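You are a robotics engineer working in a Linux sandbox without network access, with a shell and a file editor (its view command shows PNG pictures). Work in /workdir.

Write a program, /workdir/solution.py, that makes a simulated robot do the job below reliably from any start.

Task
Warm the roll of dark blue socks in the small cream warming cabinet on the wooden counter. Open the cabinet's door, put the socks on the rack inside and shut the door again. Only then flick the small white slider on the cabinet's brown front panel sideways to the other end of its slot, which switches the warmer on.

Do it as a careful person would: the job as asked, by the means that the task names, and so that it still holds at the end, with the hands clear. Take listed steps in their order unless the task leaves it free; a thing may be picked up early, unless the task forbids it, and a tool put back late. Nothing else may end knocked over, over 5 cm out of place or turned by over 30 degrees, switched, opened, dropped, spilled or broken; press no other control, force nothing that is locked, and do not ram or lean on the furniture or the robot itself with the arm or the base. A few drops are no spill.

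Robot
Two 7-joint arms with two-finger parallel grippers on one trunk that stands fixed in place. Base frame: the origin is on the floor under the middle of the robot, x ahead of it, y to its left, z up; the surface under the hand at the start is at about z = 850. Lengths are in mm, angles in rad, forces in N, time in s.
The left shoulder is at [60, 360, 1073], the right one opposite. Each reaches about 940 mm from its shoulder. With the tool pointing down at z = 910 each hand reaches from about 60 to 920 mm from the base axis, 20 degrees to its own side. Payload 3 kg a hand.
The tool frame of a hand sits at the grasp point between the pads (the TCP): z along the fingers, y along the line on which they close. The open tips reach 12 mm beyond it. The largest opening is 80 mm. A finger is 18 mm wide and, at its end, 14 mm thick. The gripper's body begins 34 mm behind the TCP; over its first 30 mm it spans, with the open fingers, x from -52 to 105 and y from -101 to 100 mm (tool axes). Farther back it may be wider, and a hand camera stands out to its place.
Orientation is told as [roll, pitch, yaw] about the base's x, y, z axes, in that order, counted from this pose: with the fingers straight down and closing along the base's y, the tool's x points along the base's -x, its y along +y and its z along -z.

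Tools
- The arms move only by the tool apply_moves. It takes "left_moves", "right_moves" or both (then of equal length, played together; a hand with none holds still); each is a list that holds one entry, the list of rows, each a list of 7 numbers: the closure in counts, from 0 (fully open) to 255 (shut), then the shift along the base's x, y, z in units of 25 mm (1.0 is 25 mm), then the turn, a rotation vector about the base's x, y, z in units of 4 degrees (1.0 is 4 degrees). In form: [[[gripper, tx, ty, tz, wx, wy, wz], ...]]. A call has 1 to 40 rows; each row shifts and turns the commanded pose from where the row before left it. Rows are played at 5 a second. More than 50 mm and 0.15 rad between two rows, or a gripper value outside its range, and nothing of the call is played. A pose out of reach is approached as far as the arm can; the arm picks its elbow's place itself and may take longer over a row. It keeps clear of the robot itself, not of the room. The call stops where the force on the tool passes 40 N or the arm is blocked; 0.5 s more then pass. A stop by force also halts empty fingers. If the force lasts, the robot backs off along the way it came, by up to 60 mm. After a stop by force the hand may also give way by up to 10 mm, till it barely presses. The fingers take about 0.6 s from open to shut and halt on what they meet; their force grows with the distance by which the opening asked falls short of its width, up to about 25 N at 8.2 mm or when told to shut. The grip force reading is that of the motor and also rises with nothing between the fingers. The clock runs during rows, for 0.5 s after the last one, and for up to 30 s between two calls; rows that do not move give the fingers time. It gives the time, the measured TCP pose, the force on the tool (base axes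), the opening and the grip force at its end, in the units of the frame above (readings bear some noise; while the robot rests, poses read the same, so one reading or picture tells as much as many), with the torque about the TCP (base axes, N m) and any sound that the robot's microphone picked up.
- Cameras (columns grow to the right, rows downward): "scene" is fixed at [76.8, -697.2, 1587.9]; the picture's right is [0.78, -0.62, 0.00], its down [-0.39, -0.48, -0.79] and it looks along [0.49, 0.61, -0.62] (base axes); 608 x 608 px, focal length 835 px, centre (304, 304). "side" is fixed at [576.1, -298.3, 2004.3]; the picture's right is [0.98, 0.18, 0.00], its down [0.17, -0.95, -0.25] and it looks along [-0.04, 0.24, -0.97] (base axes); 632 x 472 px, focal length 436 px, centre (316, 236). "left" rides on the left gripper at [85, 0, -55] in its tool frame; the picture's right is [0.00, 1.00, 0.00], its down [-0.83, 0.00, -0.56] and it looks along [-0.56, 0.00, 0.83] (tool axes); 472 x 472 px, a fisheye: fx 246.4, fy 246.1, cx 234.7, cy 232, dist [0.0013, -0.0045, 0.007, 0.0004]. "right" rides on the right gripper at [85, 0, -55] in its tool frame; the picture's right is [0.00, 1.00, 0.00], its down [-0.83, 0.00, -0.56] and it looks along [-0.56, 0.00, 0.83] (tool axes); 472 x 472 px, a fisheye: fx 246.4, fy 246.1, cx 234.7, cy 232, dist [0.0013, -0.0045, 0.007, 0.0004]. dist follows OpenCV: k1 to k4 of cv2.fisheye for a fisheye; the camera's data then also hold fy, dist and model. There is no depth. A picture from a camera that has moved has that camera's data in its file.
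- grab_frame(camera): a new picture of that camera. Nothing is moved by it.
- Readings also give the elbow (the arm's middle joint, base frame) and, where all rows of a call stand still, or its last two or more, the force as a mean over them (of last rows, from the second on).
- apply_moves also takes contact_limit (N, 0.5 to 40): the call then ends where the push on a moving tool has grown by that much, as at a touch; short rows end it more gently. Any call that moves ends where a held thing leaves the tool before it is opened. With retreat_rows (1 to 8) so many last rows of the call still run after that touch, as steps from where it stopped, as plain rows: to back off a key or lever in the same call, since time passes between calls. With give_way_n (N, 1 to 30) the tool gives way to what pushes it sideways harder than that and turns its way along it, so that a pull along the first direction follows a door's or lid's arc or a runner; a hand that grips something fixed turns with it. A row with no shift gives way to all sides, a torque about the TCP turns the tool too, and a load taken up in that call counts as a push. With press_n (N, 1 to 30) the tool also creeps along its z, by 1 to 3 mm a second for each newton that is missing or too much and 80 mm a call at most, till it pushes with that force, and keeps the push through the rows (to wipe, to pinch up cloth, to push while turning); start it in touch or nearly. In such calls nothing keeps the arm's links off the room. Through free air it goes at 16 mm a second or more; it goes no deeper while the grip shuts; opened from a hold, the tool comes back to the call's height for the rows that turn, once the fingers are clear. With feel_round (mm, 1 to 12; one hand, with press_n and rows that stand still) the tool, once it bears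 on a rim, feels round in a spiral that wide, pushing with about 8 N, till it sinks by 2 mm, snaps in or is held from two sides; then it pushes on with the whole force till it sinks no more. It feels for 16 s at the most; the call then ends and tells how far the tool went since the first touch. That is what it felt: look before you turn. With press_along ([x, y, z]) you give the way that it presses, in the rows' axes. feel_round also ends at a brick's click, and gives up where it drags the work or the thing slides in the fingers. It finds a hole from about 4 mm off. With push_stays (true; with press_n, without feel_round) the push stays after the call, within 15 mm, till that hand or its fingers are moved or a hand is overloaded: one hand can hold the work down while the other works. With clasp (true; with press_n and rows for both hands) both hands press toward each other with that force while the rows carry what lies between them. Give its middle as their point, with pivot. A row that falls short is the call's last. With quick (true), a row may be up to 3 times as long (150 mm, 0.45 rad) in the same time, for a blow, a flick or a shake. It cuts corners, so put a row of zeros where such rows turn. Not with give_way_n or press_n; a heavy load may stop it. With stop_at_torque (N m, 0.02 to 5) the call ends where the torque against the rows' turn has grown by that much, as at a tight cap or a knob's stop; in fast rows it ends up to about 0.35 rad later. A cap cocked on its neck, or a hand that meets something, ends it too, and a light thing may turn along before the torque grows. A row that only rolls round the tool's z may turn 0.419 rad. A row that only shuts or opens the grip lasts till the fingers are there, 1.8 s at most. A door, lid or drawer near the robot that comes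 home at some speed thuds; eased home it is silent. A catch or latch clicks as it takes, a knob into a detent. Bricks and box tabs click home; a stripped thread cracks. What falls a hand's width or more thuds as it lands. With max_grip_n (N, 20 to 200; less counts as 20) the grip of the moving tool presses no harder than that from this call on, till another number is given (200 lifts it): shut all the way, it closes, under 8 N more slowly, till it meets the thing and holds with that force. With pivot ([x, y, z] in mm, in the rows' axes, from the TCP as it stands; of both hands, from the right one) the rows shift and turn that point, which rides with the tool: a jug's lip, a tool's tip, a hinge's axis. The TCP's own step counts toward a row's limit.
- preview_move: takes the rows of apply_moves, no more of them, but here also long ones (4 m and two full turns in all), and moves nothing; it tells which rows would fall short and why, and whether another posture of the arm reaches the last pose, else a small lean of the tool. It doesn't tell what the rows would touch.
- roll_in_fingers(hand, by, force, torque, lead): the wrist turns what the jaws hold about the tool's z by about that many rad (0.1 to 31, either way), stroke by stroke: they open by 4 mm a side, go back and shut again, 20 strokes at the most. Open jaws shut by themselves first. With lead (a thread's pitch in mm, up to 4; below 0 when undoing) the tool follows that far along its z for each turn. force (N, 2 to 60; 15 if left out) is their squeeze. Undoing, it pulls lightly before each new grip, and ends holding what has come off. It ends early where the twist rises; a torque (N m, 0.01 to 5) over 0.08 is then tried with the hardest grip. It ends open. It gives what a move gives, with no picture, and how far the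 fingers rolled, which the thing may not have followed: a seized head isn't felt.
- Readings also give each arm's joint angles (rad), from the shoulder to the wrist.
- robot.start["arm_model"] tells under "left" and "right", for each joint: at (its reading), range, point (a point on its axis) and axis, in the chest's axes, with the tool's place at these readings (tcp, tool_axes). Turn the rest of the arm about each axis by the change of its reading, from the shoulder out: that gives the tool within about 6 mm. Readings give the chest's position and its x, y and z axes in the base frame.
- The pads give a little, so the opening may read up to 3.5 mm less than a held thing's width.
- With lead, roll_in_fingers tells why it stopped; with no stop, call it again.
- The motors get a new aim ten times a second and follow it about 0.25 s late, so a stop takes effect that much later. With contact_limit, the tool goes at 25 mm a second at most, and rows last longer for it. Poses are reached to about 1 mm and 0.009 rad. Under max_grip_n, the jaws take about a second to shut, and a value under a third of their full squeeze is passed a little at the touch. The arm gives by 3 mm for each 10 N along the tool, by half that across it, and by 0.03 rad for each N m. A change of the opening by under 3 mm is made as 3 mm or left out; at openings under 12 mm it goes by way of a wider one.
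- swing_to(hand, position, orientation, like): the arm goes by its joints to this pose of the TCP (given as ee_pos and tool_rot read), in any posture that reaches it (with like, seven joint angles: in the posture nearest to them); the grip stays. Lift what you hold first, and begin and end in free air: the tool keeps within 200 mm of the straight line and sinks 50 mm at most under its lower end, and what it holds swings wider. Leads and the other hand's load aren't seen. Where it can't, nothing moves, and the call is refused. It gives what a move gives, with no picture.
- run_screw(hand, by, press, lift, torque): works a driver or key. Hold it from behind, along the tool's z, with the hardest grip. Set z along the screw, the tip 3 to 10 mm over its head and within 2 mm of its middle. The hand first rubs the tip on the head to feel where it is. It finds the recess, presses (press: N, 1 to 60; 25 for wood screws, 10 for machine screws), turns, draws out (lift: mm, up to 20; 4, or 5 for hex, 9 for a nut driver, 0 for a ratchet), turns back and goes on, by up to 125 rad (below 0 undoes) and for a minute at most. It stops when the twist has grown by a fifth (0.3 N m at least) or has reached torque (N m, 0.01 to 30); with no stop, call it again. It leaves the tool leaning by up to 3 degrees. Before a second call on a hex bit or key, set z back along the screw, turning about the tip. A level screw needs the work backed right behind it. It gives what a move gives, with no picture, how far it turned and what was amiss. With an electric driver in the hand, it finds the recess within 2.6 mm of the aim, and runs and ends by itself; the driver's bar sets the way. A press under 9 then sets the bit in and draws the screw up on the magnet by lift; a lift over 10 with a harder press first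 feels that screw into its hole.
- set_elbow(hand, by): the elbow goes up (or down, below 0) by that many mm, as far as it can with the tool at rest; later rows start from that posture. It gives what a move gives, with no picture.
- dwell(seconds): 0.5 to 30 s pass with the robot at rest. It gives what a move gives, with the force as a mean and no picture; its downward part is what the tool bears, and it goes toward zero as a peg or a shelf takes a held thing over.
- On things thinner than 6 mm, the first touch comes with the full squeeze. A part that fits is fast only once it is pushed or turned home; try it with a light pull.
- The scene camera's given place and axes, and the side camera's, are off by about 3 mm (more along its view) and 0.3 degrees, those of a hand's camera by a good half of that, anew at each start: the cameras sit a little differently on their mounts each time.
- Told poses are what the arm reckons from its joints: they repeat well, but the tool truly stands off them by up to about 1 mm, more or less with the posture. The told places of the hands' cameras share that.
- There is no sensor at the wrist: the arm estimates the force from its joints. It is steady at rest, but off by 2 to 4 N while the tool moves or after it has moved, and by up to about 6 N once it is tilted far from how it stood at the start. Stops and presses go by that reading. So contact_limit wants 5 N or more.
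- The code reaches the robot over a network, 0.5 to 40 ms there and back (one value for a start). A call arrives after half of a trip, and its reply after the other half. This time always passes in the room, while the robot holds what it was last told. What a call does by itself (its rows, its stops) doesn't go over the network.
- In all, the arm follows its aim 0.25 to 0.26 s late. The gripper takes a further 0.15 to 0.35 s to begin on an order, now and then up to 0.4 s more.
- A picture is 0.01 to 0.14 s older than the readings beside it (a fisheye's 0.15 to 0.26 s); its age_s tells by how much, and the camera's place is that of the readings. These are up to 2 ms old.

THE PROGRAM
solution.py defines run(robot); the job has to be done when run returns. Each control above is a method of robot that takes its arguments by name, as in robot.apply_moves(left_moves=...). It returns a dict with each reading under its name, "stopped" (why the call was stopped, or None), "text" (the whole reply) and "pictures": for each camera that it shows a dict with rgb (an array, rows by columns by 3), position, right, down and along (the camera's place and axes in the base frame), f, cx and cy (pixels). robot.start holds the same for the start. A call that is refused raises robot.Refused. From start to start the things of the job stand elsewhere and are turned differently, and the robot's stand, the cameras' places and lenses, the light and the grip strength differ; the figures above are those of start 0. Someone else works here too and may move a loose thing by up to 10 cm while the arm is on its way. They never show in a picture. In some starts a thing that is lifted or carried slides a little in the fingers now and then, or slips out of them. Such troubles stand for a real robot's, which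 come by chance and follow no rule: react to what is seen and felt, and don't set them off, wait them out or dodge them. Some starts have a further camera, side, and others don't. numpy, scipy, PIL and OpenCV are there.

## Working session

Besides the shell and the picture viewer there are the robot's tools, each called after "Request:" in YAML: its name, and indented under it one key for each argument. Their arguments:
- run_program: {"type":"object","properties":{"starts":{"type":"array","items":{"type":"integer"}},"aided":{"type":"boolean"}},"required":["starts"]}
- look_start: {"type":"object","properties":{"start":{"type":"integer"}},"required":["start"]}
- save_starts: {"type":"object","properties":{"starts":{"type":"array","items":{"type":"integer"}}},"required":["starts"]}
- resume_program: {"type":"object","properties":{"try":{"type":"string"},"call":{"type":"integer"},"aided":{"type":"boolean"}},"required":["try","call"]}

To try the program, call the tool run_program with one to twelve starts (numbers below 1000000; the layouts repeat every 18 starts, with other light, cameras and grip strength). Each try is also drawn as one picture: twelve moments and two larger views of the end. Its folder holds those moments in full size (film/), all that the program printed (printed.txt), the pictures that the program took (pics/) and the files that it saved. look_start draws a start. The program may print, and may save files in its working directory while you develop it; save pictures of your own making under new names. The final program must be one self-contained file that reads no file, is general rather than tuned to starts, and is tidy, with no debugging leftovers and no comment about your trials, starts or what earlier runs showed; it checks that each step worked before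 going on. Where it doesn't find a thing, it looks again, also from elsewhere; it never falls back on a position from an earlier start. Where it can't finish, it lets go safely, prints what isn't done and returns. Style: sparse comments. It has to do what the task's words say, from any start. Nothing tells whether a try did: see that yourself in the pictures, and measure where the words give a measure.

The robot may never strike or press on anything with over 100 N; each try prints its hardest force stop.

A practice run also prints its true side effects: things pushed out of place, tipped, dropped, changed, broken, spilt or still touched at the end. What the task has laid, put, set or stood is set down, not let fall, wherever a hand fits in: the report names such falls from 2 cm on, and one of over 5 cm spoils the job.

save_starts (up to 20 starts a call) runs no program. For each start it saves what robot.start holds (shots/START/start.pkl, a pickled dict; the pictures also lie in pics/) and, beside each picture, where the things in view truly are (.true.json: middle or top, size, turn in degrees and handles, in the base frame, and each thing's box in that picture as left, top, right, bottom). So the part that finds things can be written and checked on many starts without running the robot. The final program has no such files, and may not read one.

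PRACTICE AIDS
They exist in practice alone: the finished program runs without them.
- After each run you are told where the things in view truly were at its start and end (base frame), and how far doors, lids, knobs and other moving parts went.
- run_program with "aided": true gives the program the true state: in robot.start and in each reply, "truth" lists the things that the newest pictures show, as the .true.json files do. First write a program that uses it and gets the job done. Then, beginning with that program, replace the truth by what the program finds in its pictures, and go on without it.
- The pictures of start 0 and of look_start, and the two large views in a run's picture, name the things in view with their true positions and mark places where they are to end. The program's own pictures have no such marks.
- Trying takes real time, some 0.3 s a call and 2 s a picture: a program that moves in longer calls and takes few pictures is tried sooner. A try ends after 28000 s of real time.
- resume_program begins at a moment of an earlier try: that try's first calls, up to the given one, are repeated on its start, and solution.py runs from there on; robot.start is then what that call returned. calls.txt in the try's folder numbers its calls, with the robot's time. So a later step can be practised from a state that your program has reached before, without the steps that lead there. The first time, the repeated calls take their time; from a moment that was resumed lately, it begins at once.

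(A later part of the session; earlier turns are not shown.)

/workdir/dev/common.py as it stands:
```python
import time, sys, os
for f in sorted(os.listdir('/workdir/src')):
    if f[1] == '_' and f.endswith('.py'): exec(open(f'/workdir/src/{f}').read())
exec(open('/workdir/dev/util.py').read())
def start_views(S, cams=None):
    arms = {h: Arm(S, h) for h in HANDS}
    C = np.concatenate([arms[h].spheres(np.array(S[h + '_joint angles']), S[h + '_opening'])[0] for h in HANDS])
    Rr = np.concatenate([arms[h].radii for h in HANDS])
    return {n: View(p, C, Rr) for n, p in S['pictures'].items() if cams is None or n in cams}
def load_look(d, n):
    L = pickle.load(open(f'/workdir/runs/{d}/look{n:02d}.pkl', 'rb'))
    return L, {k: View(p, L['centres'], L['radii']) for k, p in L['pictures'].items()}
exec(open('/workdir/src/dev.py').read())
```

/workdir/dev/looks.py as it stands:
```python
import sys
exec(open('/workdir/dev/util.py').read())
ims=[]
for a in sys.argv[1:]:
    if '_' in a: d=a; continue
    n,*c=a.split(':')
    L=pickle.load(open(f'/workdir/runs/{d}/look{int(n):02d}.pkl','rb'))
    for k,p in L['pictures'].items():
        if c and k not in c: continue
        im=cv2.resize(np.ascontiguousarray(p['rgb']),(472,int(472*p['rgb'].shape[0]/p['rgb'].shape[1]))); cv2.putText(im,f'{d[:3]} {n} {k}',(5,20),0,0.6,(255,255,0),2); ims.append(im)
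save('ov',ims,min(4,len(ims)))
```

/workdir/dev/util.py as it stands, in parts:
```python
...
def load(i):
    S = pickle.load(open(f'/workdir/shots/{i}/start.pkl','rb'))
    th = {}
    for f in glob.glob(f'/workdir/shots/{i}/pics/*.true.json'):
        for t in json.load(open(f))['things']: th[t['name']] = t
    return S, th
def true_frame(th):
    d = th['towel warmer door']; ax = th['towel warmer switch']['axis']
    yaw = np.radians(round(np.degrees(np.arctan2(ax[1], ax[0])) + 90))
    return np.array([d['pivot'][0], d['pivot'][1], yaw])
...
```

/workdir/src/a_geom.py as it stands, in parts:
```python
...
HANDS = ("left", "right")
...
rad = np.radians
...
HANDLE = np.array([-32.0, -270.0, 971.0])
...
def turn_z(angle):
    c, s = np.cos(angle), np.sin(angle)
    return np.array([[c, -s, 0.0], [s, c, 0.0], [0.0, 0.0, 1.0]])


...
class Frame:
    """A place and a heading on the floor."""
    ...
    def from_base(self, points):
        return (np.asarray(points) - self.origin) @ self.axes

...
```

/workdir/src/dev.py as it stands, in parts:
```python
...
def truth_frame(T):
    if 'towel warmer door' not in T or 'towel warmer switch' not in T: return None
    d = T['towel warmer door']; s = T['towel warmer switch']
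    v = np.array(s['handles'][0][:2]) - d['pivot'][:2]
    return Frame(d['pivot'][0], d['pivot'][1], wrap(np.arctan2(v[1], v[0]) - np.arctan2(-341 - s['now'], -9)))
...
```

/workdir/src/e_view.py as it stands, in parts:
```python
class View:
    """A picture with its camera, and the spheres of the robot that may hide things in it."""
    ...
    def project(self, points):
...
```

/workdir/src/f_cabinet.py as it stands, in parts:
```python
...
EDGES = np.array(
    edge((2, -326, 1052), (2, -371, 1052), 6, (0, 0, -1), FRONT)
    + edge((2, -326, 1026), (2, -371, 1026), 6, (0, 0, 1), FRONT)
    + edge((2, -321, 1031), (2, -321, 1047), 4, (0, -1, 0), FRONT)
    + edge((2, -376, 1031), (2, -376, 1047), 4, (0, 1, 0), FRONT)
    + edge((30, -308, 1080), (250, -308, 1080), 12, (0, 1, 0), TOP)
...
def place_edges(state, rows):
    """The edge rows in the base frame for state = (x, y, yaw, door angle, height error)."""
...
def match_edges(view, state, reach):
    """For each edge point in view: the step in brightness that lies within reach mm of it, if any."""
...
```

```bash
cd /workdir && grep -v "^  [lr] swing" runs/008_start1/printed.txt | grep -v "^REST\|^ROUTE" | cut -c1-200 | sed 's/ door [0-9.]* sw 0.0//; s/np.float64//; s/array//g' | head -150
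```

```text
STEP find the cabinet
FIT survey [968.5 -65.5] -45.33 door 0.0 230 0.67 err [-2.1  0.2] -0.3 door 0.0
SOCKS (([  72., -517.,  880.]), 43, 0) 0.97 err [ 1.4  6.7 -0. ] 8
STEP open the door
PLAN handle ('left', (0, 40, 60, False), (1.01), ([ 0.53,  0.85,  0.26,  1.45,  0.1 , -0.19, -0.32]))
  l play3 t 9.4 [662.7, 182.0, 1120.7] F [1.9, -0.5, 0.1] op 33.7 0.0  socks [650.0, -482.0, 880.0] -10.0 0 
LOOK 1 ('left',) 14.6
FIT refit [968.5 -69.5] -45.98 door 0.0 47 0.92 err [-2.4 -2.2] -0.95 door 0.0
FOLLOW 0.82
  l play1 t 15.6 [712.4, -194.3, 1003.7] F [-0.3, -0.6, -0.9] op 33.7 0.0  socks [650.0, -482.0, 880.0] -10.0 0 
  l play4 t 18.7 [751.5, -233.8, 970.1] F [-1.0, 0.9, 1.2] op 33.7 0.1  socks [650.0, -482.0, 880.0] -10.0 0 
  l play3 t 20.2 [753.3, -231.8, 970.6] F [5.0, 2.4, -0.6] op 9.9 31.0  socks [650.0, -482.0, 880.0] -10.0 0 
  l play9 t 22.6 [735.6, -206.3, 970.6] F [4.3, -0.5, -0.9] op 9.9 31.1  socks [650.0, -482.0, 880.0] -10.0 0 
  l play24 t 34.3 [722.2, 54.0, 971.2] F [-2.3, 1.6, -0.8] op 9.9 31.6  socks [650.0, -482.0, 880.0] -10.0 0 ["stopped in row 17 (left hand): the force on the tool changed by as much 
  l play3 t 35.8 [721.9, 52.5, 971.3] F [-0.5, 1.5, -1.7] op 34.0 0.2  socks [650.0, -482.0, 880.0] -10.0 0 
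  l play4 t 37.1 [715.4, 104.1, 1000.8] F [-1.6, -0.5, -1.4] op 34.0 0.0  socks [650.0, -482.0, 880.0] -10.0 0 
LOOK 2 ('left',) 38.1
LOOK 3 () 39.3
DOOR 63.44543923249812
PLAN handle ('left', (30, 40, 60, False), (1.26), ([-0.87,  1.17,  1.35,  1.9 , -0.21,  0.45, -1.22]))
FOLLOW 1.26
  l play1 t 44.8 [714.0, 105.8, 1003.3] F [-2.8, 0.3, -2.8] op 34.0 0.0  socks [650.0, -482.0, 880.0] -10.0 0 
  l play4 t 47.9 [725.1, 50.4, 970.7] F [-1.2, 0.8, -0.8] op 34.0 0.1  socks [650.0, -482.0, 880.0] -10.0 0 
  l play3 t 49.5 [724.0, 50.6, 970.5] F [-3.7, 2.2, -2.0] op 9.9 31.1  socks [650.0, -482.0, 880.0] -10.0 0 
  l play3 t 50.6 [728.3, 59.4, 970.8] F [-6.1, 0.8, -3.1] op 9.9 30.5  socks [650.0, -482.0, 880.0] -10.0 0 
  l play12 t 55.8 [804.6, 149.7, 970.3] F [-3.6, 3.3, -3.2] op 9.9 30.4  socks [650.0, -482.0, 880.0] -10.0 0 
  l play3 t 57.9 [804.6, 149.7, 970.4] F [-1.1, -0.7, -3.5] op 34.0 0.1  socks [650.0, -482.0, 880.0] -10.0 0 
  l play4 t 59.3 [810.3, 198.9, 1001.1] F [0.8, -1.0, -1.0] op 34.0 0.0  socks [650.0, -482.0, 880.0] -10.0 0 
LOOK 4 ('left',) 60.3
STEP put the socks on the rack
LOOK 5 () 61.5
SOCKS (([  78., -515.,  880.]), -141, 0) 0.97 err [ 3.1  3.6 -0. ] 3
PLAN socks None
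PLAN socks ('right', (0, 0, -160, -155, 100), (0.73), ([ 0.26,  0.31,  0.25,  2.05, -1.36,  0.88, -1.03]))
PLAN socks ('right', (0, 0, 20, -15), (0.85), ([-0.18,  0.01,  0.03,  2.38, -0.58,  0.45,  0.41]))
LOOK 6 ('right',) 70.7
SOCKS (([  81., -521.,  880.]), -147, 0) 0.96 err [ 1.4 -2.5 -0. ] -3
FOLLOW 0.59
  r play5 t 73.9 [622.0, -464.8, 948.5] F [-0.7, 0.3, -0.4] op 79.9 0.1  socks [650.0, -482.0, 880.0] -10.0 0 
LOOK 7 ('right',) 75.0
SOCKS (([  81., -521.,  880.]), -148, 0) 0.94 err [ 1.  -3.1 -0. ] -4
FOLLOW 0.55
  r play5 t 78.9 [641.5, -486.9, 883.1] F [-0.9, -0.3, -0.6] op 79.9 0.0  socks [650.0, -484.0, 880.0] -10.0 0 
LOOK 8 ('right',) 79.9
SOCKS (([  62., -563.,  880.]), 94, 0) 0.46 err [-39.2 -23.9  -0. ] 58
  r play6 t 82.0 [608.6, -449.5, 992.2] F [-0.5, -1.2, -1.4] op 79.9 0.1  socks [650.0, -484.0, 880.0] -10.0 0 
LOOK 9 () 83.0
SOCKS (([  83., -522.,  880.]), -147, 0) 0.96 err [ 1.7 -3.3 -0. ] -3
PLAN socks None
PLAN socks ('right', (0, 0, -190, -155, 120), (0.73), ([ 0.26,  0.31,  0.25,  2.05, -1.36,  0.88, -1.03]))
PLAN socks ('right', (0, 0, 20, -15), (0.51), ([-0.19,  0.02,  0.04,  2.36, -0.6 ,  0.5 ,  0.53]))
PLAN socks ('right', (0, 0, -190, -155, 100), (0.73), ([ 0.43,  0.58,  0.18,  1.63, -1.18,  1.12, -1.1 ]))
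PLAN socks ('right', (0, 0, 20, -15), (0.51), ([-0.19,  0.02,  0.05,  2.36, -0.6 ,  0.5 ,  0.53]))
PLAN socks ('right', (0, 12, -220, -140, 100), (0.73), ([ 0.01,  0.02,  0.22,  2.41, -1.99,  0.37, -0.85]))
PLAN socks ('right', (0, 0, 20, -15), (0.51), ([-0.19,  0.02,  0.04,  2.36, -0.6 ,  0.5 ,  0.53]))
PLAN socks None
LOOK 10 ('right',) 102.4
SOCKS (([  83., -522.,  880.]), -147, 0) 0.97 err [ 1.9 -3.2 -0. ] -3
FOLLOW 0.51
  r play4 t 105.3 [622.7, -467.2, 948.1] F [-1.2, -1.8, -0.4] op 79.9 0.0  socks [650.0, -484.0, 880.0] -10.0 0 
LOOK 11 ('right',) 106.4
SOCKS (([  83., -523.,  880.]), -147, 0) 0.96 err [ 1.6 -3.9 -0. ] -3
FOLLOW 0.49
  r play5 t 110.3 [642.0, -490.4, 883.4] F [-1.5, -1.2, 0.0] op 79.9 0.2  socks [651.0, -488.0, 880.0] -10.0 0 
LOOK 12 ('right',) 111.3
SOCKS (([  87., -533.,  880.]), -166, 0) 0.93 err [ -2.7 -10.3  -0.1] -22
  r play6 t 113.3 [608.9, -452.9, 992.4] F [0.8, -0.6, -0.2] op 79.9 0.0  socks [651.0, -488.0, 880.0] -10.0 0 
LOOK 13 () 114.3
SOCKS (([  81., -521.,  880.]), 44, 0) 0.95 err [-0.4  2.9 -0. ] 8
PLAN socks None
PLAN socks ('right', (0, 12, -160, -140, 100), (0.73), ([ 0.28,  0.31,  0.23,  2.05, -1.36,  0.88, -1.03]))
PLAN socks ('right', (0, 0, 0, -15), (1.05), ([-0.2 ,  0.22,  0.1 ,  1.98, -0.35,  0.95,  0.14]))
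LOOK 14 ('right',) 123.4
SOCKS (([  84., -522.,  880.]), -150, 0) 0.98 err [ 1.5  0.3 -0. ] -6
FOLLOW -0.07
LOOK 15 () 124.7
SOCKS (([  85., -523.,  880.]), -146, 0) 0.98 err [ 1.9 -1.4 -0. ] -2
PLAN socks None
PLAN socks ('right', (0, 12, -190, -140, 100), (0.73), ([ 0.24,  0.31,  0.28,  2.05, -1.37,  0.89, -1.03]))
PLAN socks ('right', (0, 0, 20, -15), (0.51), ([-0.2 ,  0.03,  0.04,  2.35, -0.6 ,  0.49,  0.5 ]))
PLAN socks ('right', (0, 0, -220, -155, 100), (0.73), ([ 0.42,  0.58,  0.19,  1.63, -1.18,  1.12, -1.1 ]))
PLAN socks ('right', (0, 0, 20, -15), (0.51), ([-0.19,  0.03,  0.04,  2.35, -0.6 ,  0.49,  0.5 ]))
PLAN socks ('right', (0, 12, -190, -140, 100), (0.73), ([-0.01,  0.02,  0.24,  2.41, -1.99,  0.37, -0.85]))
PLAN socks ('right', (0, 0, 20, -15), (0.51), ([-0.2 ,  0.03,  0.04,  2.35, -0.6 ,  0.49,  0.5 ]))
PLAN socks None
LOOK 16 ('right',) 143.3
SOCKS (([  86., -524.,  880.]), -147, 0) 0.97 err [ 1.9 -3.  -0. ] -3
FOLLOW 0.44
  r play4 t 146.3 [623.6, -470.8, 947.9] F [-0.9, -0.1, -1.9] op 79.9 0.1  socks [651.0, -488.0, 880.0] -10.0 0 
LOOK 17 ('right',) 147.3
SOCKS (([  86., -525.,  880.]), -147, 0) 0.95 err [ 1.2 -3.1 -0. ] -3
FOLLOW 0.42
  r play5 t 151.2 [642.5, -494.0, 882.9] F [-0.3, 0.1, -0.4] op 79.9 0.0  socks [655.0, -492.0, 881.0] -10.0 19 
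LOOK 18 ('right',) 152.3
SOCKS (([  92., -525.,  880.]), 31, 0) 0.97 err [ 1.8 -4.  -1.1] -5
  r play3 t 154.1 [642.5, -493.5, 883.2] F [-0.3, -0.1, -0.3] op 45.9 25.4  socks [654.0, -496.0, 880.0] -9.0 16 
  r play2 t 155.1 [642.5, -493.6, 897.9] F [-0.7, -0.1, -0.5] op 42.9 26.1  socks [654.0, -496.0, 895.0] -9.0 15 
LOOK 19 ('right',) 156.1
  r play22 t 161.1 [614.6, -272.5, 897.4] F [-1.3, 0.0, -1.4] op 42.6 25.6  socks [625.0, -277.0, 895.0] -23.0 16 
LOOK 20 ('right',) 162.1
  r play7 t 168.1 [710.8, -179.3, 898.0] F [-0.3, 0.0, -0.1] op 42.6 25.8  socks [720.0, -185.0, 895.0] -32.0 15 
LOOK 21 ('right',) 169.1
  r play4 t 170.6 [711.1, -179.3, 883.2] F [0.0, 0.2, 0.6] op 42.6 25.9  socks [721.0, -186.0, 880.0] -32.0 15 
  r play3 t 172.1 [711.2, -178.9, 883.3] F [0.5, 0.3, 2.0] op 79.9 0.1  socks [724.0, -180.0, 881.0] -33.0 29 
  r play6 t 176.8 [697.7, -138.8, 973.8] F [0.6, -1.3, 0.6] op 79.5 0.1  socks [715.0, -192.0, 880.0] -36.0 0 
LOOK 22 () 177.8
SOCKS (([ -84., -274.,  880.]), 9, 0) 0.98 err [ 2.5 -2.7 -0. ] -1
PLAN socks ('right', (0, 0, -220, -155, 120), (0.73), ([ 0.28,  0.29,  0.21,  2.08, -1.36,  0.87, -1.02]))
LOOK 23 ('right',) 188.5
SOCKS (([ -84., -273.,  880.]), -173, 0) 0.99 err [ 2.9 -1.4 -0. ] -3
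FOLLOW 0.73
  r play4 t 191.2 [671.9, -163.6, 937.3] F [-0.1, -1.2, 0.0] op 79.5 0.1  socks [715.0, -192.0, 880.0] -36.0 0 
LOOK 24 ('right',) 192.2
SOCKS (([ -85., -273.,  880.]), -173, 0) 1.0 err [ 1.7 -1.3 -0.1] -3
FOLLOW 0.73
  r play5 t 195.9 [693.0, -181.2, 882.1] F [-1.8, -1.9, -0.4] op 79.5 0.0  socks [715.0, -192.0, 880.0] -36.0 0 
LOOK 25 ('right',) 196.9
SOCKS (([ -91., -273.,  880.]), 17, 0) 0.97 err [-3.8 -0.5 -0.1] 7
  r play3 t 199.2 [692.9, -181.1, 882.3] F [-1.9, -1.7, -0.3] op 40.6 29.7  socks [718.0, -200.0, 880.0] -39.0 1 
  r play5 t 200.7 [693.3, -180.9, 921.8] F [-2.2, -2.0, -0.6] op 40.6 29.9  socks [718.0, -200.0, 920.0] -39.0 1 
LOOK 26 ('right',) 201.8
  r play9 t 204.2 [728.5, -136.9, 922.4] F [-2.7, -1.3, -0.3] op 40.6 29.6  socks [751.0, -159.0, 920.0] -46.0 1 
LOOK 27 ('right',) 205.2
  r play14 t 214.8 [923.2, -244.9, 921.6] F [-1.7, 0.2, -0.7] op 40.6 30.0  socks [945.0, -267.0, 919.0] -46.0 1 
LOOK 28 ('right',) 215.9
  r play4 t 217.3 [923.5, -244.0, 910.2] F [-1.3, 0.0, -0.5] op 40.6 29.6  socks [946.0, -266.0, 908.0] -46.0 1 
  r play3 t 218.8 [923.2, -244.9, 910.3] F [-1.0, 0.2, 0.2] op 79.5 0.0  socks [945.0, -268.0, 908.0] -46.0 0 
  r play15 t 228.8 [728.7, -136.5, 922.8] F [-0.2, -1.9, 0.5] op 79.5 0.1  socks [945.0, -268.0, 908.0] -46.0 0 
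LOOK 29 () 229.8
SOCKS (([ 111., -162.,  908.]), -178, 0) 0.99 err [-15.8  -2.4  -0.1] 2
STEP shut the door
PLAN handle ('left', (40, -20, 60, False), (1.14), ([-0.61,  1.33,  1.29,  1.08, -0.17,  1.25, -1.53]))
FOLLOW 1.14
  l play1 t 237.8 [812.2, 204.3, 1002.6] F [-1.8, -0.4, -3.1] op 34.0 0.1  socks [945.0, -268.0, 908.0] -46.0 0 
  l play4 t 241.0 [805.5, 147.6, 970.3] F [-0.2, -0.6, -1.8] op 34.0 0.1  socks [945.0, -268.0, 908.0] -46.0 0 
  l play3 t 242.5 [805.2, 152.6, 970.3] F [-5.6, 7.3, -1.0] op 9.9 31.0  socks [946.0, -268.0, 908.0] -46.0 0 
  l play24 t 258.9 [735.3, -204.2, 970.3] F [4.8, 4.4, -2.2] op 9.9 30.8  socks [946.0, -268.0, 908.0] -46.0 0 
  l play7 t 260.8 [748.4, -223.9, 970.3] F [6.8, 5.6, -1.7] op 9.9 30.9  socks [946.0, -268.0, 908.0] -46.0 0 
  l play1 t 261.5 [750.2, -226.3, 970.3] F [4.2, 6.5, -2.4] op 9.9 31.0  socks [946.0, -268.0, 908.0] -46.0 0 
  l play1 t 262.2 [752.2, -229.4, 970.4] F [4.6, 5.2, -1.2] op 9.9 31.1  socks [946.0, -268.0, 908.0] -46.0 0 
  l play1 t 263.0 [754.9, -232.9, 970.2] F [9.1, 2.0, -1.7] op 9.9 30.7  socks [946.0, -268.0, 908.0] -46.0 0 ['heard: click']
  l play3 t 265.4 [755.3, -233.3, 970.2] F [-0.3, -0.4, -1.6] op 34.0 0.0  socks [946.0, -268.0, 908.0] -46.0 0 
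  l play3 t 266.5 [730.1, -187.5, 1000.3] F [-0.3, -1.7, -1.5] op 34.0 0.0  socks [946.0, -268.0, 908.0] -46.0 0 
LOOK 30 ('left',) 267.6
LOOK 31 () 268.7
DOOR 0.0
FIT refit [967.9 -66.2] -45.53 door 0.0 208 0.63 err [-3.  -0.7] -0.51 door 0.0
STEP switch the warmer on
PLAN slider ('right', (0, 72, True), (1.02), ([ 0.45,  0.32, -0.04,  2.13, -1.63,  1.09, -0.74]))
  r play3 t 279.3 [460.5, -278.5, 1219.7] F [-0.6, 0.9, -0.3] op 30.0 0.1  
```

```bash
cd /workdir && cat > dev/t17.py <<'EOF'
exec(open('/workdir/dev/common.py').read())
# residuals of each edge group at the true frame, in close views
keys = [tuple(r[3:]) + tuple(np.round(r[:3] * (1 - np.abs(r[3:6])))) for r in EDGES]
group = np.cumsum([0] + [a != b for a, b in zip(keys, keys[1:])])
rows = []
for d in sorted(os.listdir('/workdir/runs')):
    if d < '007': continue
    for f in sorted(glob.glob(f'/workdir/runs/{d}/look*.pkl')):
        L = pickle.load(open(f, 'rb')); T = truth_frame(L['truth'])
        if T is None or len(L['pictures']) > 1: continue
        door = rad(L['truth']['towel warmer door']['now'])
        if door > 0.01: continue
        p = list(L['pictures'].values())[0]
        eye = T.from_base(p['position'])
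        if np.linalg.norm(eye - HANDLE) > 300: continue
        v = View(p, L['centres'], L['radii'])
        st = np.array([*T.origin[:2], T.yaw, door, 0])
        seen, found, rim, target, way, noise = match_edges(v, st, 6)
        miss = ((target - v.project(place_edges(st, EDGES)[0] + rim)) * way).sum(1)
        line = ''
        for g in range(group.max() + 1):
            m = (group == g) & found
            line += '%5.1f' % np.median(miss[m]) if m.sum() >= 3 else '    .' if (seen & (group == g)).sum() < 3 else '    x'
        print(d[2:3] + d[9:], f[-6:-4], '%5d%5d%5d' % tuple(eye), line)
print(' ' * 22 + ''.join('%5d' % g for g in range(group.max() + 1)))
EOF
OMP_NUM_THREADS=1 python3 dev/t17.py
```

```text
70 01   -93 -278 1104   0.4 -0.8  1.7 -1.8    . -2.5    .    .    .    .  0.8  0.1  1.8  1.4 -2.4  2.3
70 17   -82 -278 1101   0.4 -0.8  1.8 -1.8    . -2.5    .    .    .    .  1.0  0.2  1.6  1.4 -2.5    x
70 18  -101 -341 1077  -1.2  0.4 -1.2 -0.2    .    .    .    .    .    .  2.0  1.5    .    .  0.2 -1.2
70 19   -43 -340 1059  -1.6  0.0 -1.4 -1.4    .    .    .    .    .    .  1.0  0.0    .    .    .    .
70 20  -100 -356 1077  -1.0  0.4 -1.3 -0.1    .    .    .    .    .    .  1.8  1.2    .    .  0.0 -0.5
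81 01  -180 -269  957  -4.6  4.1    . -5.0    .    .    .    .    .    .  1.4 -1.6    .    . -2.4  0.5
81 30  -167 -222  954     .    x    . -4.8    .    .    .    .    .    .  1.4 -0.3    .    . -2.0  1.6
81 32  -105 -341 1077   2.9 -3.0  0.7 -1.0    .    .    .    .    .    .  1.0 -1.4    .    . -3.2  1.6
81 33  -100 -359 1077   3.0 -3.0  0.6 -1.0    .    .    .    .    .    .  1.2 -1.9    .    . -3.4  2.5
82 01  -113 -240 1088  -0.4 -1.0  1.4 -2.7    .    .    .    .    .    . -2.2  1.8    .    .  0.3 -0.2
82 11  -112 -298 1086  -0.8 -0.6  1.0 -3.0    .    .    .    .    .    . -2.2  0.9 -3.4    .  0.8  0.7
82 13  -105 -348 1077  -1.3 -0.4 -2.0 -1.1    .    .    .    .    .    . -2.4  2.3    .    .  2.6 -3.0
82 14  -106 -363 1077  -1.0 -0.6 -2.9 -0.2    .    .    .    .    .    . -2.4  2.3    .    .  2.7 -3.1
83 01   -92 -278 1104   1.4 -1.8  1.8 -2.0    . -3.2    .    .    .    .  1.2  0.3  2.0  2.4 -2.2  2.0
83 16   -88 -271 1102   1.4 -1.8  2.1 -2.3    . -3.0    .    .    .    .  1.0  0.2  1.8  2.2 -2.3  1.8
83 18   -84 -346 1090   1.4 -1.8  1.2 -2.1    .    .    .    .    .    .  1.1 -1.4    .    . -2.3  1.8
83 19   -83 -364 1089   1.2 -1.6  1.0 -2.0    .    .    .    .    .    .  1.0 -2.1    .    . -2.6  1.8
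84 02   -94 -261 1104   2.0 -2.4  2.2 -2.6    . -3.6    .    .    .    .  0.4  0.6    .  2.7 -1.0  1.2
84 17   -89 -250 1101   2.0 -2.2  2.4 -2.8    .    .    .    .    .    .  0.4  0.6    .  2.6 -1.9  1.4
84 19  -163 -353  940  -1.6  1.4  0.4    .    .    .    .    .    .    .  2.0 -1.2    .    . -2.2  1.7
84 20  -161 -369  940  -1.2  1.3    . -0.8    .    .    .    .    .    .  1.8 -1.2    .    . -2.2  1.7
85 01   -93 -254 1104   2.4 -2.2  0.4 -0.8    . -4.4    .    .    .    .  2.4  2.2    .  3.8  0.4 -0.2
85 03   -87 -248 1104   2.4 -2.2  0.2 -0.5    . -4.6    .    .    .    .  2.6  2.6    .  3.6  0.0 -0.8
85 05   -87 -248 1104   2.4 -2.2  0.2 -0.4    . -4.4    .    .    .    .  2.6  2.6    .  3.6  0.0 -0.8
85 07   -87 -248 1104   2.4 -2.2  0.2 -0.5    . -4.6    .    .    .    .  2.6  2.6    .  3.6  0.0 -0.8
86 01  -173 -243  956     .  4.7    . -2.4    .    .    .    .    .    .  2.0  1.8    .    .  0.2 -0.2
                          0    1    2    3    4    5    6    7    8    9   10   11   12   13   14   15
```

```bash
cd /workdir && cat > dev/t18.py <<'EOF'
exec(open('/workdir/dev/common.py').read())
from scipy import sparse
from scipy.sparse.linalg import spsolve
keys = [tuple(r[3:]) + tuple(np.round(r[:3] * (1 - np.abs(r[3:6])))) for r in EDGES]
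group = np.cumsum([0] + [a != b for a, b in zip(keys, keys[1:])]); G = group.max() + 1
items = []
for d in sorted(os.listdir('/workdir/runs')):
    if d < '007' or d[:3] == '009': continue
    for f in sorted(glob.glob(f'/workdir/runs/{d}/look*.pkl')):
        L = pickle.load(open(f, 'rb')); T = truth_frame(L['truth'])
        if T is None: continue
        door = rad(L['truth']['towel warmer door']['now'])
        for n, p in L['pictures'].items():
            if n in HANDS and np.linalg.norm(T.from_base(p['position']) - HANDLE) < 500 and (door < 0.01 or len(L['pictures']) == 1):
                items.append((d[9:], n, View(p, L['centres'], L['radii']), T, door))
for i in range(54):
    S, th = load(i)
    for n, v in start_views(S).items(): items.append((str(i), n, v, Frame(*true_frame(th)), 0.0))
cams = {}; R = []; 
for s, n, v, T, door in items:
    st = np.array([*T.origin[:2], T.yaw, door, 0])
    seen, found, rim, target, way, noise = match_edges(v, st, 7)
    P, along, bright, normal = place_edges(st, EDGES)
    miss = ((target - v.project(P + rim)) * way).sum(1)
    a = np.cross(along, v.eye - P); a *= (np.sign((a * bright).sum(1)) / np.linalg.norm(a, axis=1))[:, None]
    c = cams.setdefault((s, n), len(cams))
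    for k in np.flatnonzero(found):
        ax = turn_z(st[2] - st[3] * EDGES[k, 12])
        R.append((miss[k], noise[k], group[k], c, *(a[k] @ ax), *(v.axes @ a[k]), *(v.axes @ np.cross(P[k] - v.eye, a[k]))))
R = np.array(R); N = len(R); print(N, len(cams))
g, c = R[:, 2].astype(int), R[:, 3].astype(int)
cols = np.hstack([3 * g[:, None] + np.arange(3), 3 * G + 6 * c[:, None] + np.arange(6)])
A = sparse.csr_matrix((R[:, 4:].ravel(), (np.arange(N).repeat(9), cols.ravel())), (N, 3 * G + 6 * len(cams)))
sig = np.r_[[3.0] * 3 * G, np.concatenate([([1.5] * 3 + [rad(0.15)] * 3) if n in HANDS else ([3] * 3 + [rad(0.3)] * 3) for (s, n) in cams])]
w = 1 / R[:, 1] ** 2 / 6; res = R[:, 0] * 0
for _ in range(12):
    W = sparse.diags(w / (1 + (res / R[:, 1]) ** 2 * 2))
    x = spsolve((A.T @ W @ A + sparse.diags(1 / sig ** 2)).tocsc(), A.T @ W @ R[:, 0]); res = R[:, 0] - A @ x
for k in range(G): print(k, EDGES[group == k][0, :3], EDGES[group == k][0, 3:9], x[3 * k:3 * k + 3].round(1), (g == k).sum(), 'mad %.2f' % np.median(np.abs(res[g == k])))
for (s, n), k in list(cams.items())[:14]: print(s, n, x[3 * G + 6 * k:][:3].round(1), np.degrees(x[3 * G + 6 * k + 3:][:3]).round(2))
EOF
OMP_NUM_THREADS=1 python3 dev/t18.py
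```

```text
19316 216
0 [   2. -326. 1052.] [ 0. -1.  0.  0.  0. -1.] [-2.4 -0.   0. ] 1065 mad 0.27
1 [   2. -326. 1026.] [ 0. -1.  0.  0.  0.  1.] [-2.9  0.   0.1] 1131 mad 0.29
2 [   2. -321. 1031.] [ 0.  0.  1.  0. -1.  0.] [-2.9 -0.4  0. ] 716 mad 0.37
3 [   2. -376. 1031.] [0. 0. 1. 0. 1. 0.] [-2.9 -0.7  0. ] 723 mad 0.38
4 [  30. -308. 1080.] [1. 0. 0. 0. 1. 0.] [ 0.  -0.8 -1.1] 1569 mad 0.50
5 [  18.  -20. 1080.] [ 0. -1.  0.  1.  0.  0.] [ 0.1 -0.  -1.8] 1898 mad 0.39
6 [  18.  -25. 1064.] [ 0. -1.  0.  0.  0.  1.] [-0.1  0.  -1.1] 7 mad 1.79
7 [ 18. -25. 864.] [ 0. -1.  0.  0.  0.  1.] [-0.8 -0.  -3.2] 303 mad 0.21
8 [  18. -293.  890.] [ 0.  0.  1.  0. -1.  0.] [0.8 1.2 0. ] 89 mad 0.20
9 [  18. -309.  890.] [0. 0. 1. 0. 1. 0.] [-0.8  2.7  0. ] 70 mad 1.59
10 [  0. -12. 864.] [ 0. -1.  0.  0.  0.  1.] [ 0.3  0.  -0.2] 3458 mad 0.40
11 [   0. -306.  875.] [0. 0. 1. 0. 1. 0.] [0.9 0.1 0. ] 2473 mad 0.44
12 [  0.   0. 875.] [ 0.  0.  1.  0. -1.  0.] [ 0.1 -1.8  0. ] 1655 mad 0.51
13 [  16.  -20. 1078.] [ 0. -1.  0. -1.  0.  0.] [-1.3  0.  -1.5] 1914 mad 0.37
14 [ -32. -270.  940.] [0. 0. 1. 0. 1. 0.] [-0.2 -1.7  0. ] 1187 mad 0.62
15 [ -32. -270.  940.] [ 0.  0.  1.  0. -1.  0.] [-0.7 -0.8  0. ] 1058 mad 0.66
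0 left [ 1.  -0.8  0.3] [-0.04  0.09 -0.12]
0 right [-1.1 -1.3 -1.1] [ 0.05 -0.    0.02]
1 left [-0.7  1.8 -1.2] [-0.09 -0.08  0.01]
1 right [ 0.2 -0.1  3.6] [ 0.04  0.03 -0.03]
2 right [-1.3  0.8 -3. ] [-0.07  0.   -0.16]
3 left [ 0.9 -0.7  1.3] [-0.05  0.04 -0.02]
3 right [ 0.4  1.  -0. ] [-0.06  0.09 -0.06]
4 right [-0.   0.2  1.1] [-0.02 -0.06  0.1 ]
5 left [-1.5 -0.6  3.4] [ 0.08 -0.08  0.12]
6 left [ 1.   2.1 -0.8] [-0.11  0.01 -0.01]
0 scene [-0.4  0.2  0. ] [-0.04 -0.08 -0.  ]
0 side [-0.3  0.1  0.1] [-0.02 -0.07 -0.  ]
1 scene [-0.  -0.2 -0.1] [ 0.05 -0.01  0.01]
1 side [-1.3 -0.1  0.2] [ 0.01 -0.22 -0.03]
```

```bash
cd /workdir && python3 dev/looks.py 008_start1 7 8 12 19 25 26 27 28 && grep -v "^  [lr] swing" runs/008_start6/printed.txt | grep -n -B6 -A6 "passed 40\|force stop\|backed off" | cut -c1-260 | head -40
```

```text
(no output)
```

View /workdir/pics/ov.png

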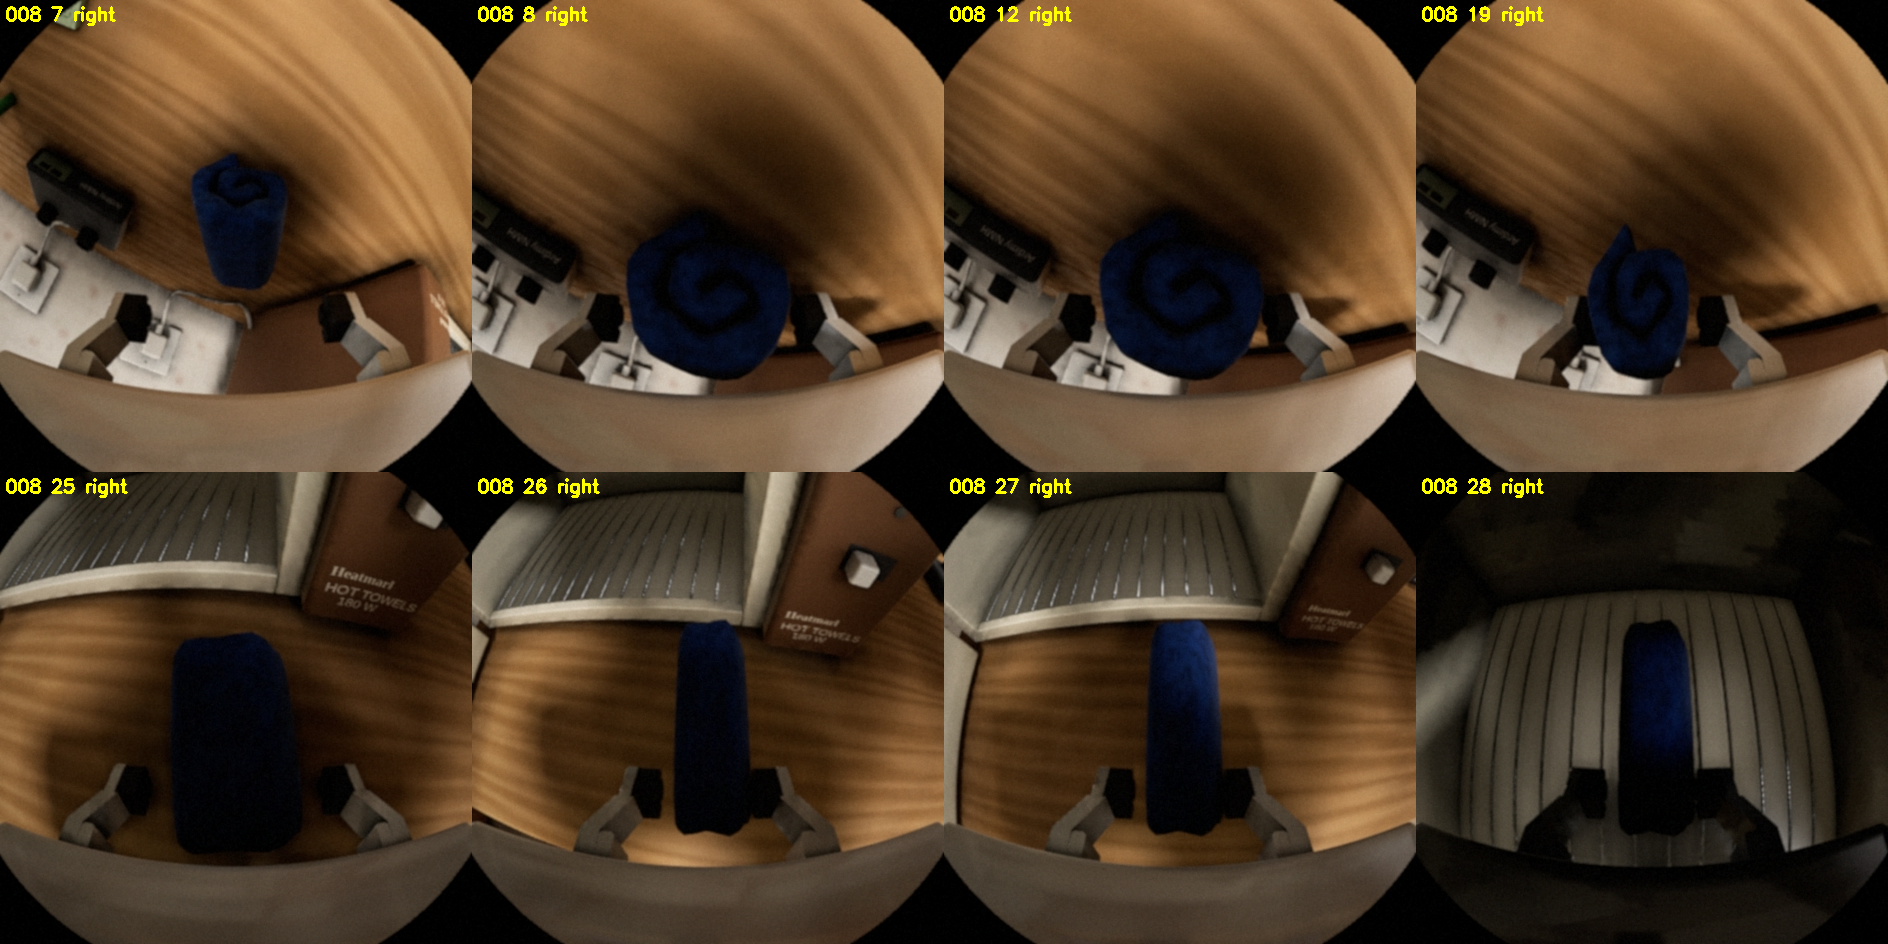

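```bash
cd /workdir && grep -n "stopped\|blocked\|leant" runs/008_start[2356]/printed.txt runs/007*/printed.txt | cut -c1-330 | sed 's/ door [0-9.]* sw 0.0//'; grep -n "SOCKS\|socks \[" runs/008_start6/printed.txt | grep -o "socks \[.*\] [-0-9.]* [0-9]*" | uniq | head -20
```

```text
runs/008_start3/printed.txt:51:  r play22 t 73.2 [640.6, -196.6, 911.0] F [-1.7, -1.6, 7.7] op 0.0 31.3  socks [635.0, -210.0, 874.0] -152.0 88 ['stopped in row 18 (right hand): the held thing left the tool; the commanded pose is now the measured one']
runs/008_start6/printed.txt:25:  l play24 t 37.0 [475.9, 246.2, 970.6] F [-3.7, -2.9, 0.7] op 9.9 23.2  socks [610.0, -255.0, 880.0] 105.0 0 ["stopped in row 17 (left hand): the force on the tool changed by as much as was asked; the commanded pose now lies on the row's line, as far along as t"]
runs/008_start6/printed.txt:218:  l play5 t 267.4 [616.0, -247.5, 883.7] F [-1.5, -0.7, 0.2] op 80.0 0.2  socks [614.0, -257.0, 880.0] 104.0 0 ['stopped in row 5 (left hand): the force on the tool passed its limit at 40 N (the readings are from after the stop); the commanded pose is now the mea']
runs/007_start0/printed.txt:56:  r play14 t 82.4 [617.6, 18.3, 923.0] F [0.0, -3.2, 3.3] op 0.0 19.2  socks [643.0, 16.0, 879.0] -178.0 0 ['stopped in row 1 (right hand): the held thing left the tool; the commanded pose is now the measured one']
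socks [610.0, -255.0, 880.0] 105.0 0
socks [611.0, -256.0, 880.0] 105.0 0
socks [613.0, -256.0, 880.0] 104.0 0
socks [613.0, -257.0, 880.0] 104.0 0
socks [614.0, -257.0, 880.0] 104.0 0
socks [615.0, -258.0, 880.0] 104.0 0
socks [615.0, -258.0, 880.0] 103.0 0
socks [616.0, -259.0, 880.0] 103.0 0
```

```bash
cd /workdir && sed -n 205,222p runs/008_start6/printed.txt | cut -c1-200 | sed 's/ door [0-9.]* sw 0.0//; s/np.float64//; s/array//g'; echo; sed -n 36,90p runs/008_start3/printed.txt | grep -v "swing\|^REST\|^ROUTE" | cut -c1-200 | sed 's/ door [0-9.]* sw 0.0//; s/np.float64//; s/array//g'
```

```text
PLAN socks ('left', (1, -12, -220, -155, 100), (0.45), ([ 1.21,  0.65, -0.55,  1.67,  1.66,  0.67,  1.35]))
PLAN socks ('left', (0, 12, -220, -140, 100), (0.73), ([ 1.95,  0.74, -1.42,  2.42, -0.46, -0.03, -1.69]))
PLAN socks ('left', (1, 0, 20, 15), (1.46), ([ 1.23,  0.64, -0.47,  1.57,  0.38,  0.57, -0.77]))
REST right [140.  24.  46. 140. 134. 136. 134. 133. 130.]
ROUTE left 42 2
  l swing 0.00 t 258.1 [577.7, -213.5, 992.2] F [-1.0, -1.8, -1.7] op 80.0 0.0  socks [614.0, -257.0, 880.0] 104.0 0 
LOOK 34 ('left',) 259.1
SOCKS (([-117., -593.,  880.]), 103, 0) 1.0 err [ 0.2 -0.5 -0.1] -1
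FOLLOW 1.46
  l play4 t 262.1 [593.8, -228.2, 947.8] F [-1.0, 0.1, 2.5] op 80.0 0.1  socks [614.0, -257.0, 880.0] 104.0 0 
LOOK 35 ('left',) 263.2
SOCKS (([-117., -593.,  880.]), 103, 0) 1.0 err [ 1.  -0.4 -0.1] -2
FOLLOW 1.48
  l play5 t 267.4 [616.0, -247.5, 883.7] F [-1.5, -0.7, 0.2] op 80.0 0.2  socks [614.0, -257.0, 880.0] 104.0 0 ['stopped in row 5 (left hand): the force on the tool passed its limit a
  l play6 t 269.2 [579.0, -213.2, 990.7] F [-1.5, 0.7, -0.3] op 80.0 0.1  socks [614.0, -257.0, 880.0] 104.0 0 
LOOK 36 () 270.2
SOCKS (([-119., -593.,  880.]), 103, 0) 1.0 err [ 0.6  1.5 -0.1] -1
PLAN socks ('left', (1, -12, -220, -155, 100), (0.41), ([ 1.19,  0.64, -0.53,  1.67,  1.66,  0.65,  1.35]))

LOOK 4 ('right',) 55.7
SOCKS (([  56., -492.,  880.]), 38, 0) 1.0 err [-1.7 -0.8 -0.1] -2
FOLLOW 1.09
  r play4 t 58.7 [786.9, -256.0, 954.8] F [-1.1, 0.5, -0.7] op 80.0 0.2  socks [789.0, -261.0, 880.0] -140.0 0 
LOOK 5 ('right',) 59.7
SOCKS (([  56., -491.,  880.]), 41, 0) 1.0 err [-2.  -1.2 -0.1] 1
FOLLOW 1.08
  r play5 t 63.6 [787.2, -255.1, 883.1] F [-0.5, 0.2, 0.2] op 80.0 0.0  socks [789.0, -261.0, 880.0] -140.0 0 
LOOK 6 ('right',) 64.6
SOCKS (([  56., -491.,  880.]), 43, 0) 0.99 err [-1.8 -2.1  0.1] 3
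  r play3 t 66.9 [787.3, -255.3, 883.2] F [-0.7, 0.2, -0.5] op 39.1 33.7  socks [785.0, -258.0, 880.0] -139.0 1 
  r play2 t 67.8 [787.3, -255.5, 897.3] F [-0.9, 0.4, -1.9] op 38.2 36.2  socks [786.0, -258.0, 894.0] -139.0 1 
LOOK 7 ('right',) 68.9
  r play22 t 73.2 [640.6, -196.6, 911.0] F [-1.7, -1.6, 7.7] op 0.0 31.3  socks [635.0, -210.0, 874.0] -152.0 88 ['stopped in row 18 (right hand): the held thing left the tool; the co
  r play3 t 76.0 [641.7, -197.8, 914.5] F [-1.5, 0.1, 1.5] op 79.6 0.8  socks [645.0, -229.0, 879.0] -152.0 44 
  r play5 t 79.8 [639.7, -195.1, 990.7] F [-1.2, -0.5, -1.6] op 79.6 0.0  socks [644.0, -227.0, 883.0] -152.0 48 
LOOK 8 () 80.9
SOCKS (([ -86., -460.,  880.]), 33, 0) 1.0 err [-3.   1.  -3.1] 5
PLAN socks ('right', (0, 0, -190, -155, 100), (0.73), ([-1.37,  0.71,  1.35,  2.31, -2.5 ,  0.03, -1.56]))
LOOK 9 ('right',) 90.4
SOCKS (([ -89., -462.,  880.]), 34, 0) 0.99 err [ 0.7  1.8 -3. ] 6
FOLLOW 0.73
  r play4 t 93.0 [597.0, -255.9, 937.5] F [0.2, 0.2, 0.3] op 79.6 0.1  socks [644.0, -227.0, 883.0] -152.0 48 
LOOK 10 ('right',) 94.1
SOCKS (([ -89., -463.,  880.]), 33, 0) 0.99 err [ 1.5  2.2 -3.1] 5
FOLLOW 0.73
  r play5 t 97.7 [619.8, -240.2, 882.8] F [-0.4, -1.6, 1.5] op 79.6 0.1  socks [644.0, -227.0, 883.0] -152.0 48 
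LOOK 11 ('right',) 98.7
SOCKS (([ -89., -463.,  880.]), 33, 0) 0.99 err [ 1.2  2.4 -3.1] 4
  r play3 t 101.9 [619.3, -240.3, 883.0] F [-0.4, -1.4, -0.4] op 35.9 36.6  socks [647.0, -223.0, 883.0] -148.0 44 
  r play5 t 103.4 [619.4, -239.8, 922.9] F [1.5, -2.2, -1.9] op 35.9 37.0  socks [647.0, -222.0, 923.0] -148.0 44 
LOOK 12 ('right',) 104.5
  r play28 t 110.9 [614.7, 46.3, 922.4] F [0.2, 0.0, -2.4] op 35.9 36.7  socks [648.0, 46.0, 922.0] 179.0 44 
LOOK 13 ('right',) 111.9
  r play14 t 120.4 [806.1, 80.4, 922.8] F [-1.0, -0.4, -0.5] op 35.9 37.1  socks [840.0, 80.0, 923.0] 179.0 44 
LOOK 14 ('right',) 121.5
  r play4 t 122.9 [806.1, 79.9, 910.9] F [-1.0, -0.7, 1.4] op 35.9 37.2  door 90.5 socks [840.0, 79.0, 911.0] 179.0 44 
  r play3 t 124.5 [806.0, 79.9, 910.9] F [-1.4, -0.7, 0.2] op 80.0 0.1  door 90.5 socks [840.0, 72.0, 910.0] 177.0 27 
  r play15 t 133.3 [615.1, 46.1, 923.3] F [-0.8, -1.5, -1.0] op 80.0 0.1  door 90.5 socks [839.0, 70.0, 909.0] 174.0 19 
LOOK 15 () 134.4
SOCKS (([ 102., -162.,  908.]), -6, 0) 0.99 err [ 4.3  0.8 -1.1] 0
STEP shut the door
PLAN handle ('left', (50, 0, 60, True), (0.92), ([-2.11,  0.94,  1.63,  2.76, -2.55, -0.11, -1.91]))
```

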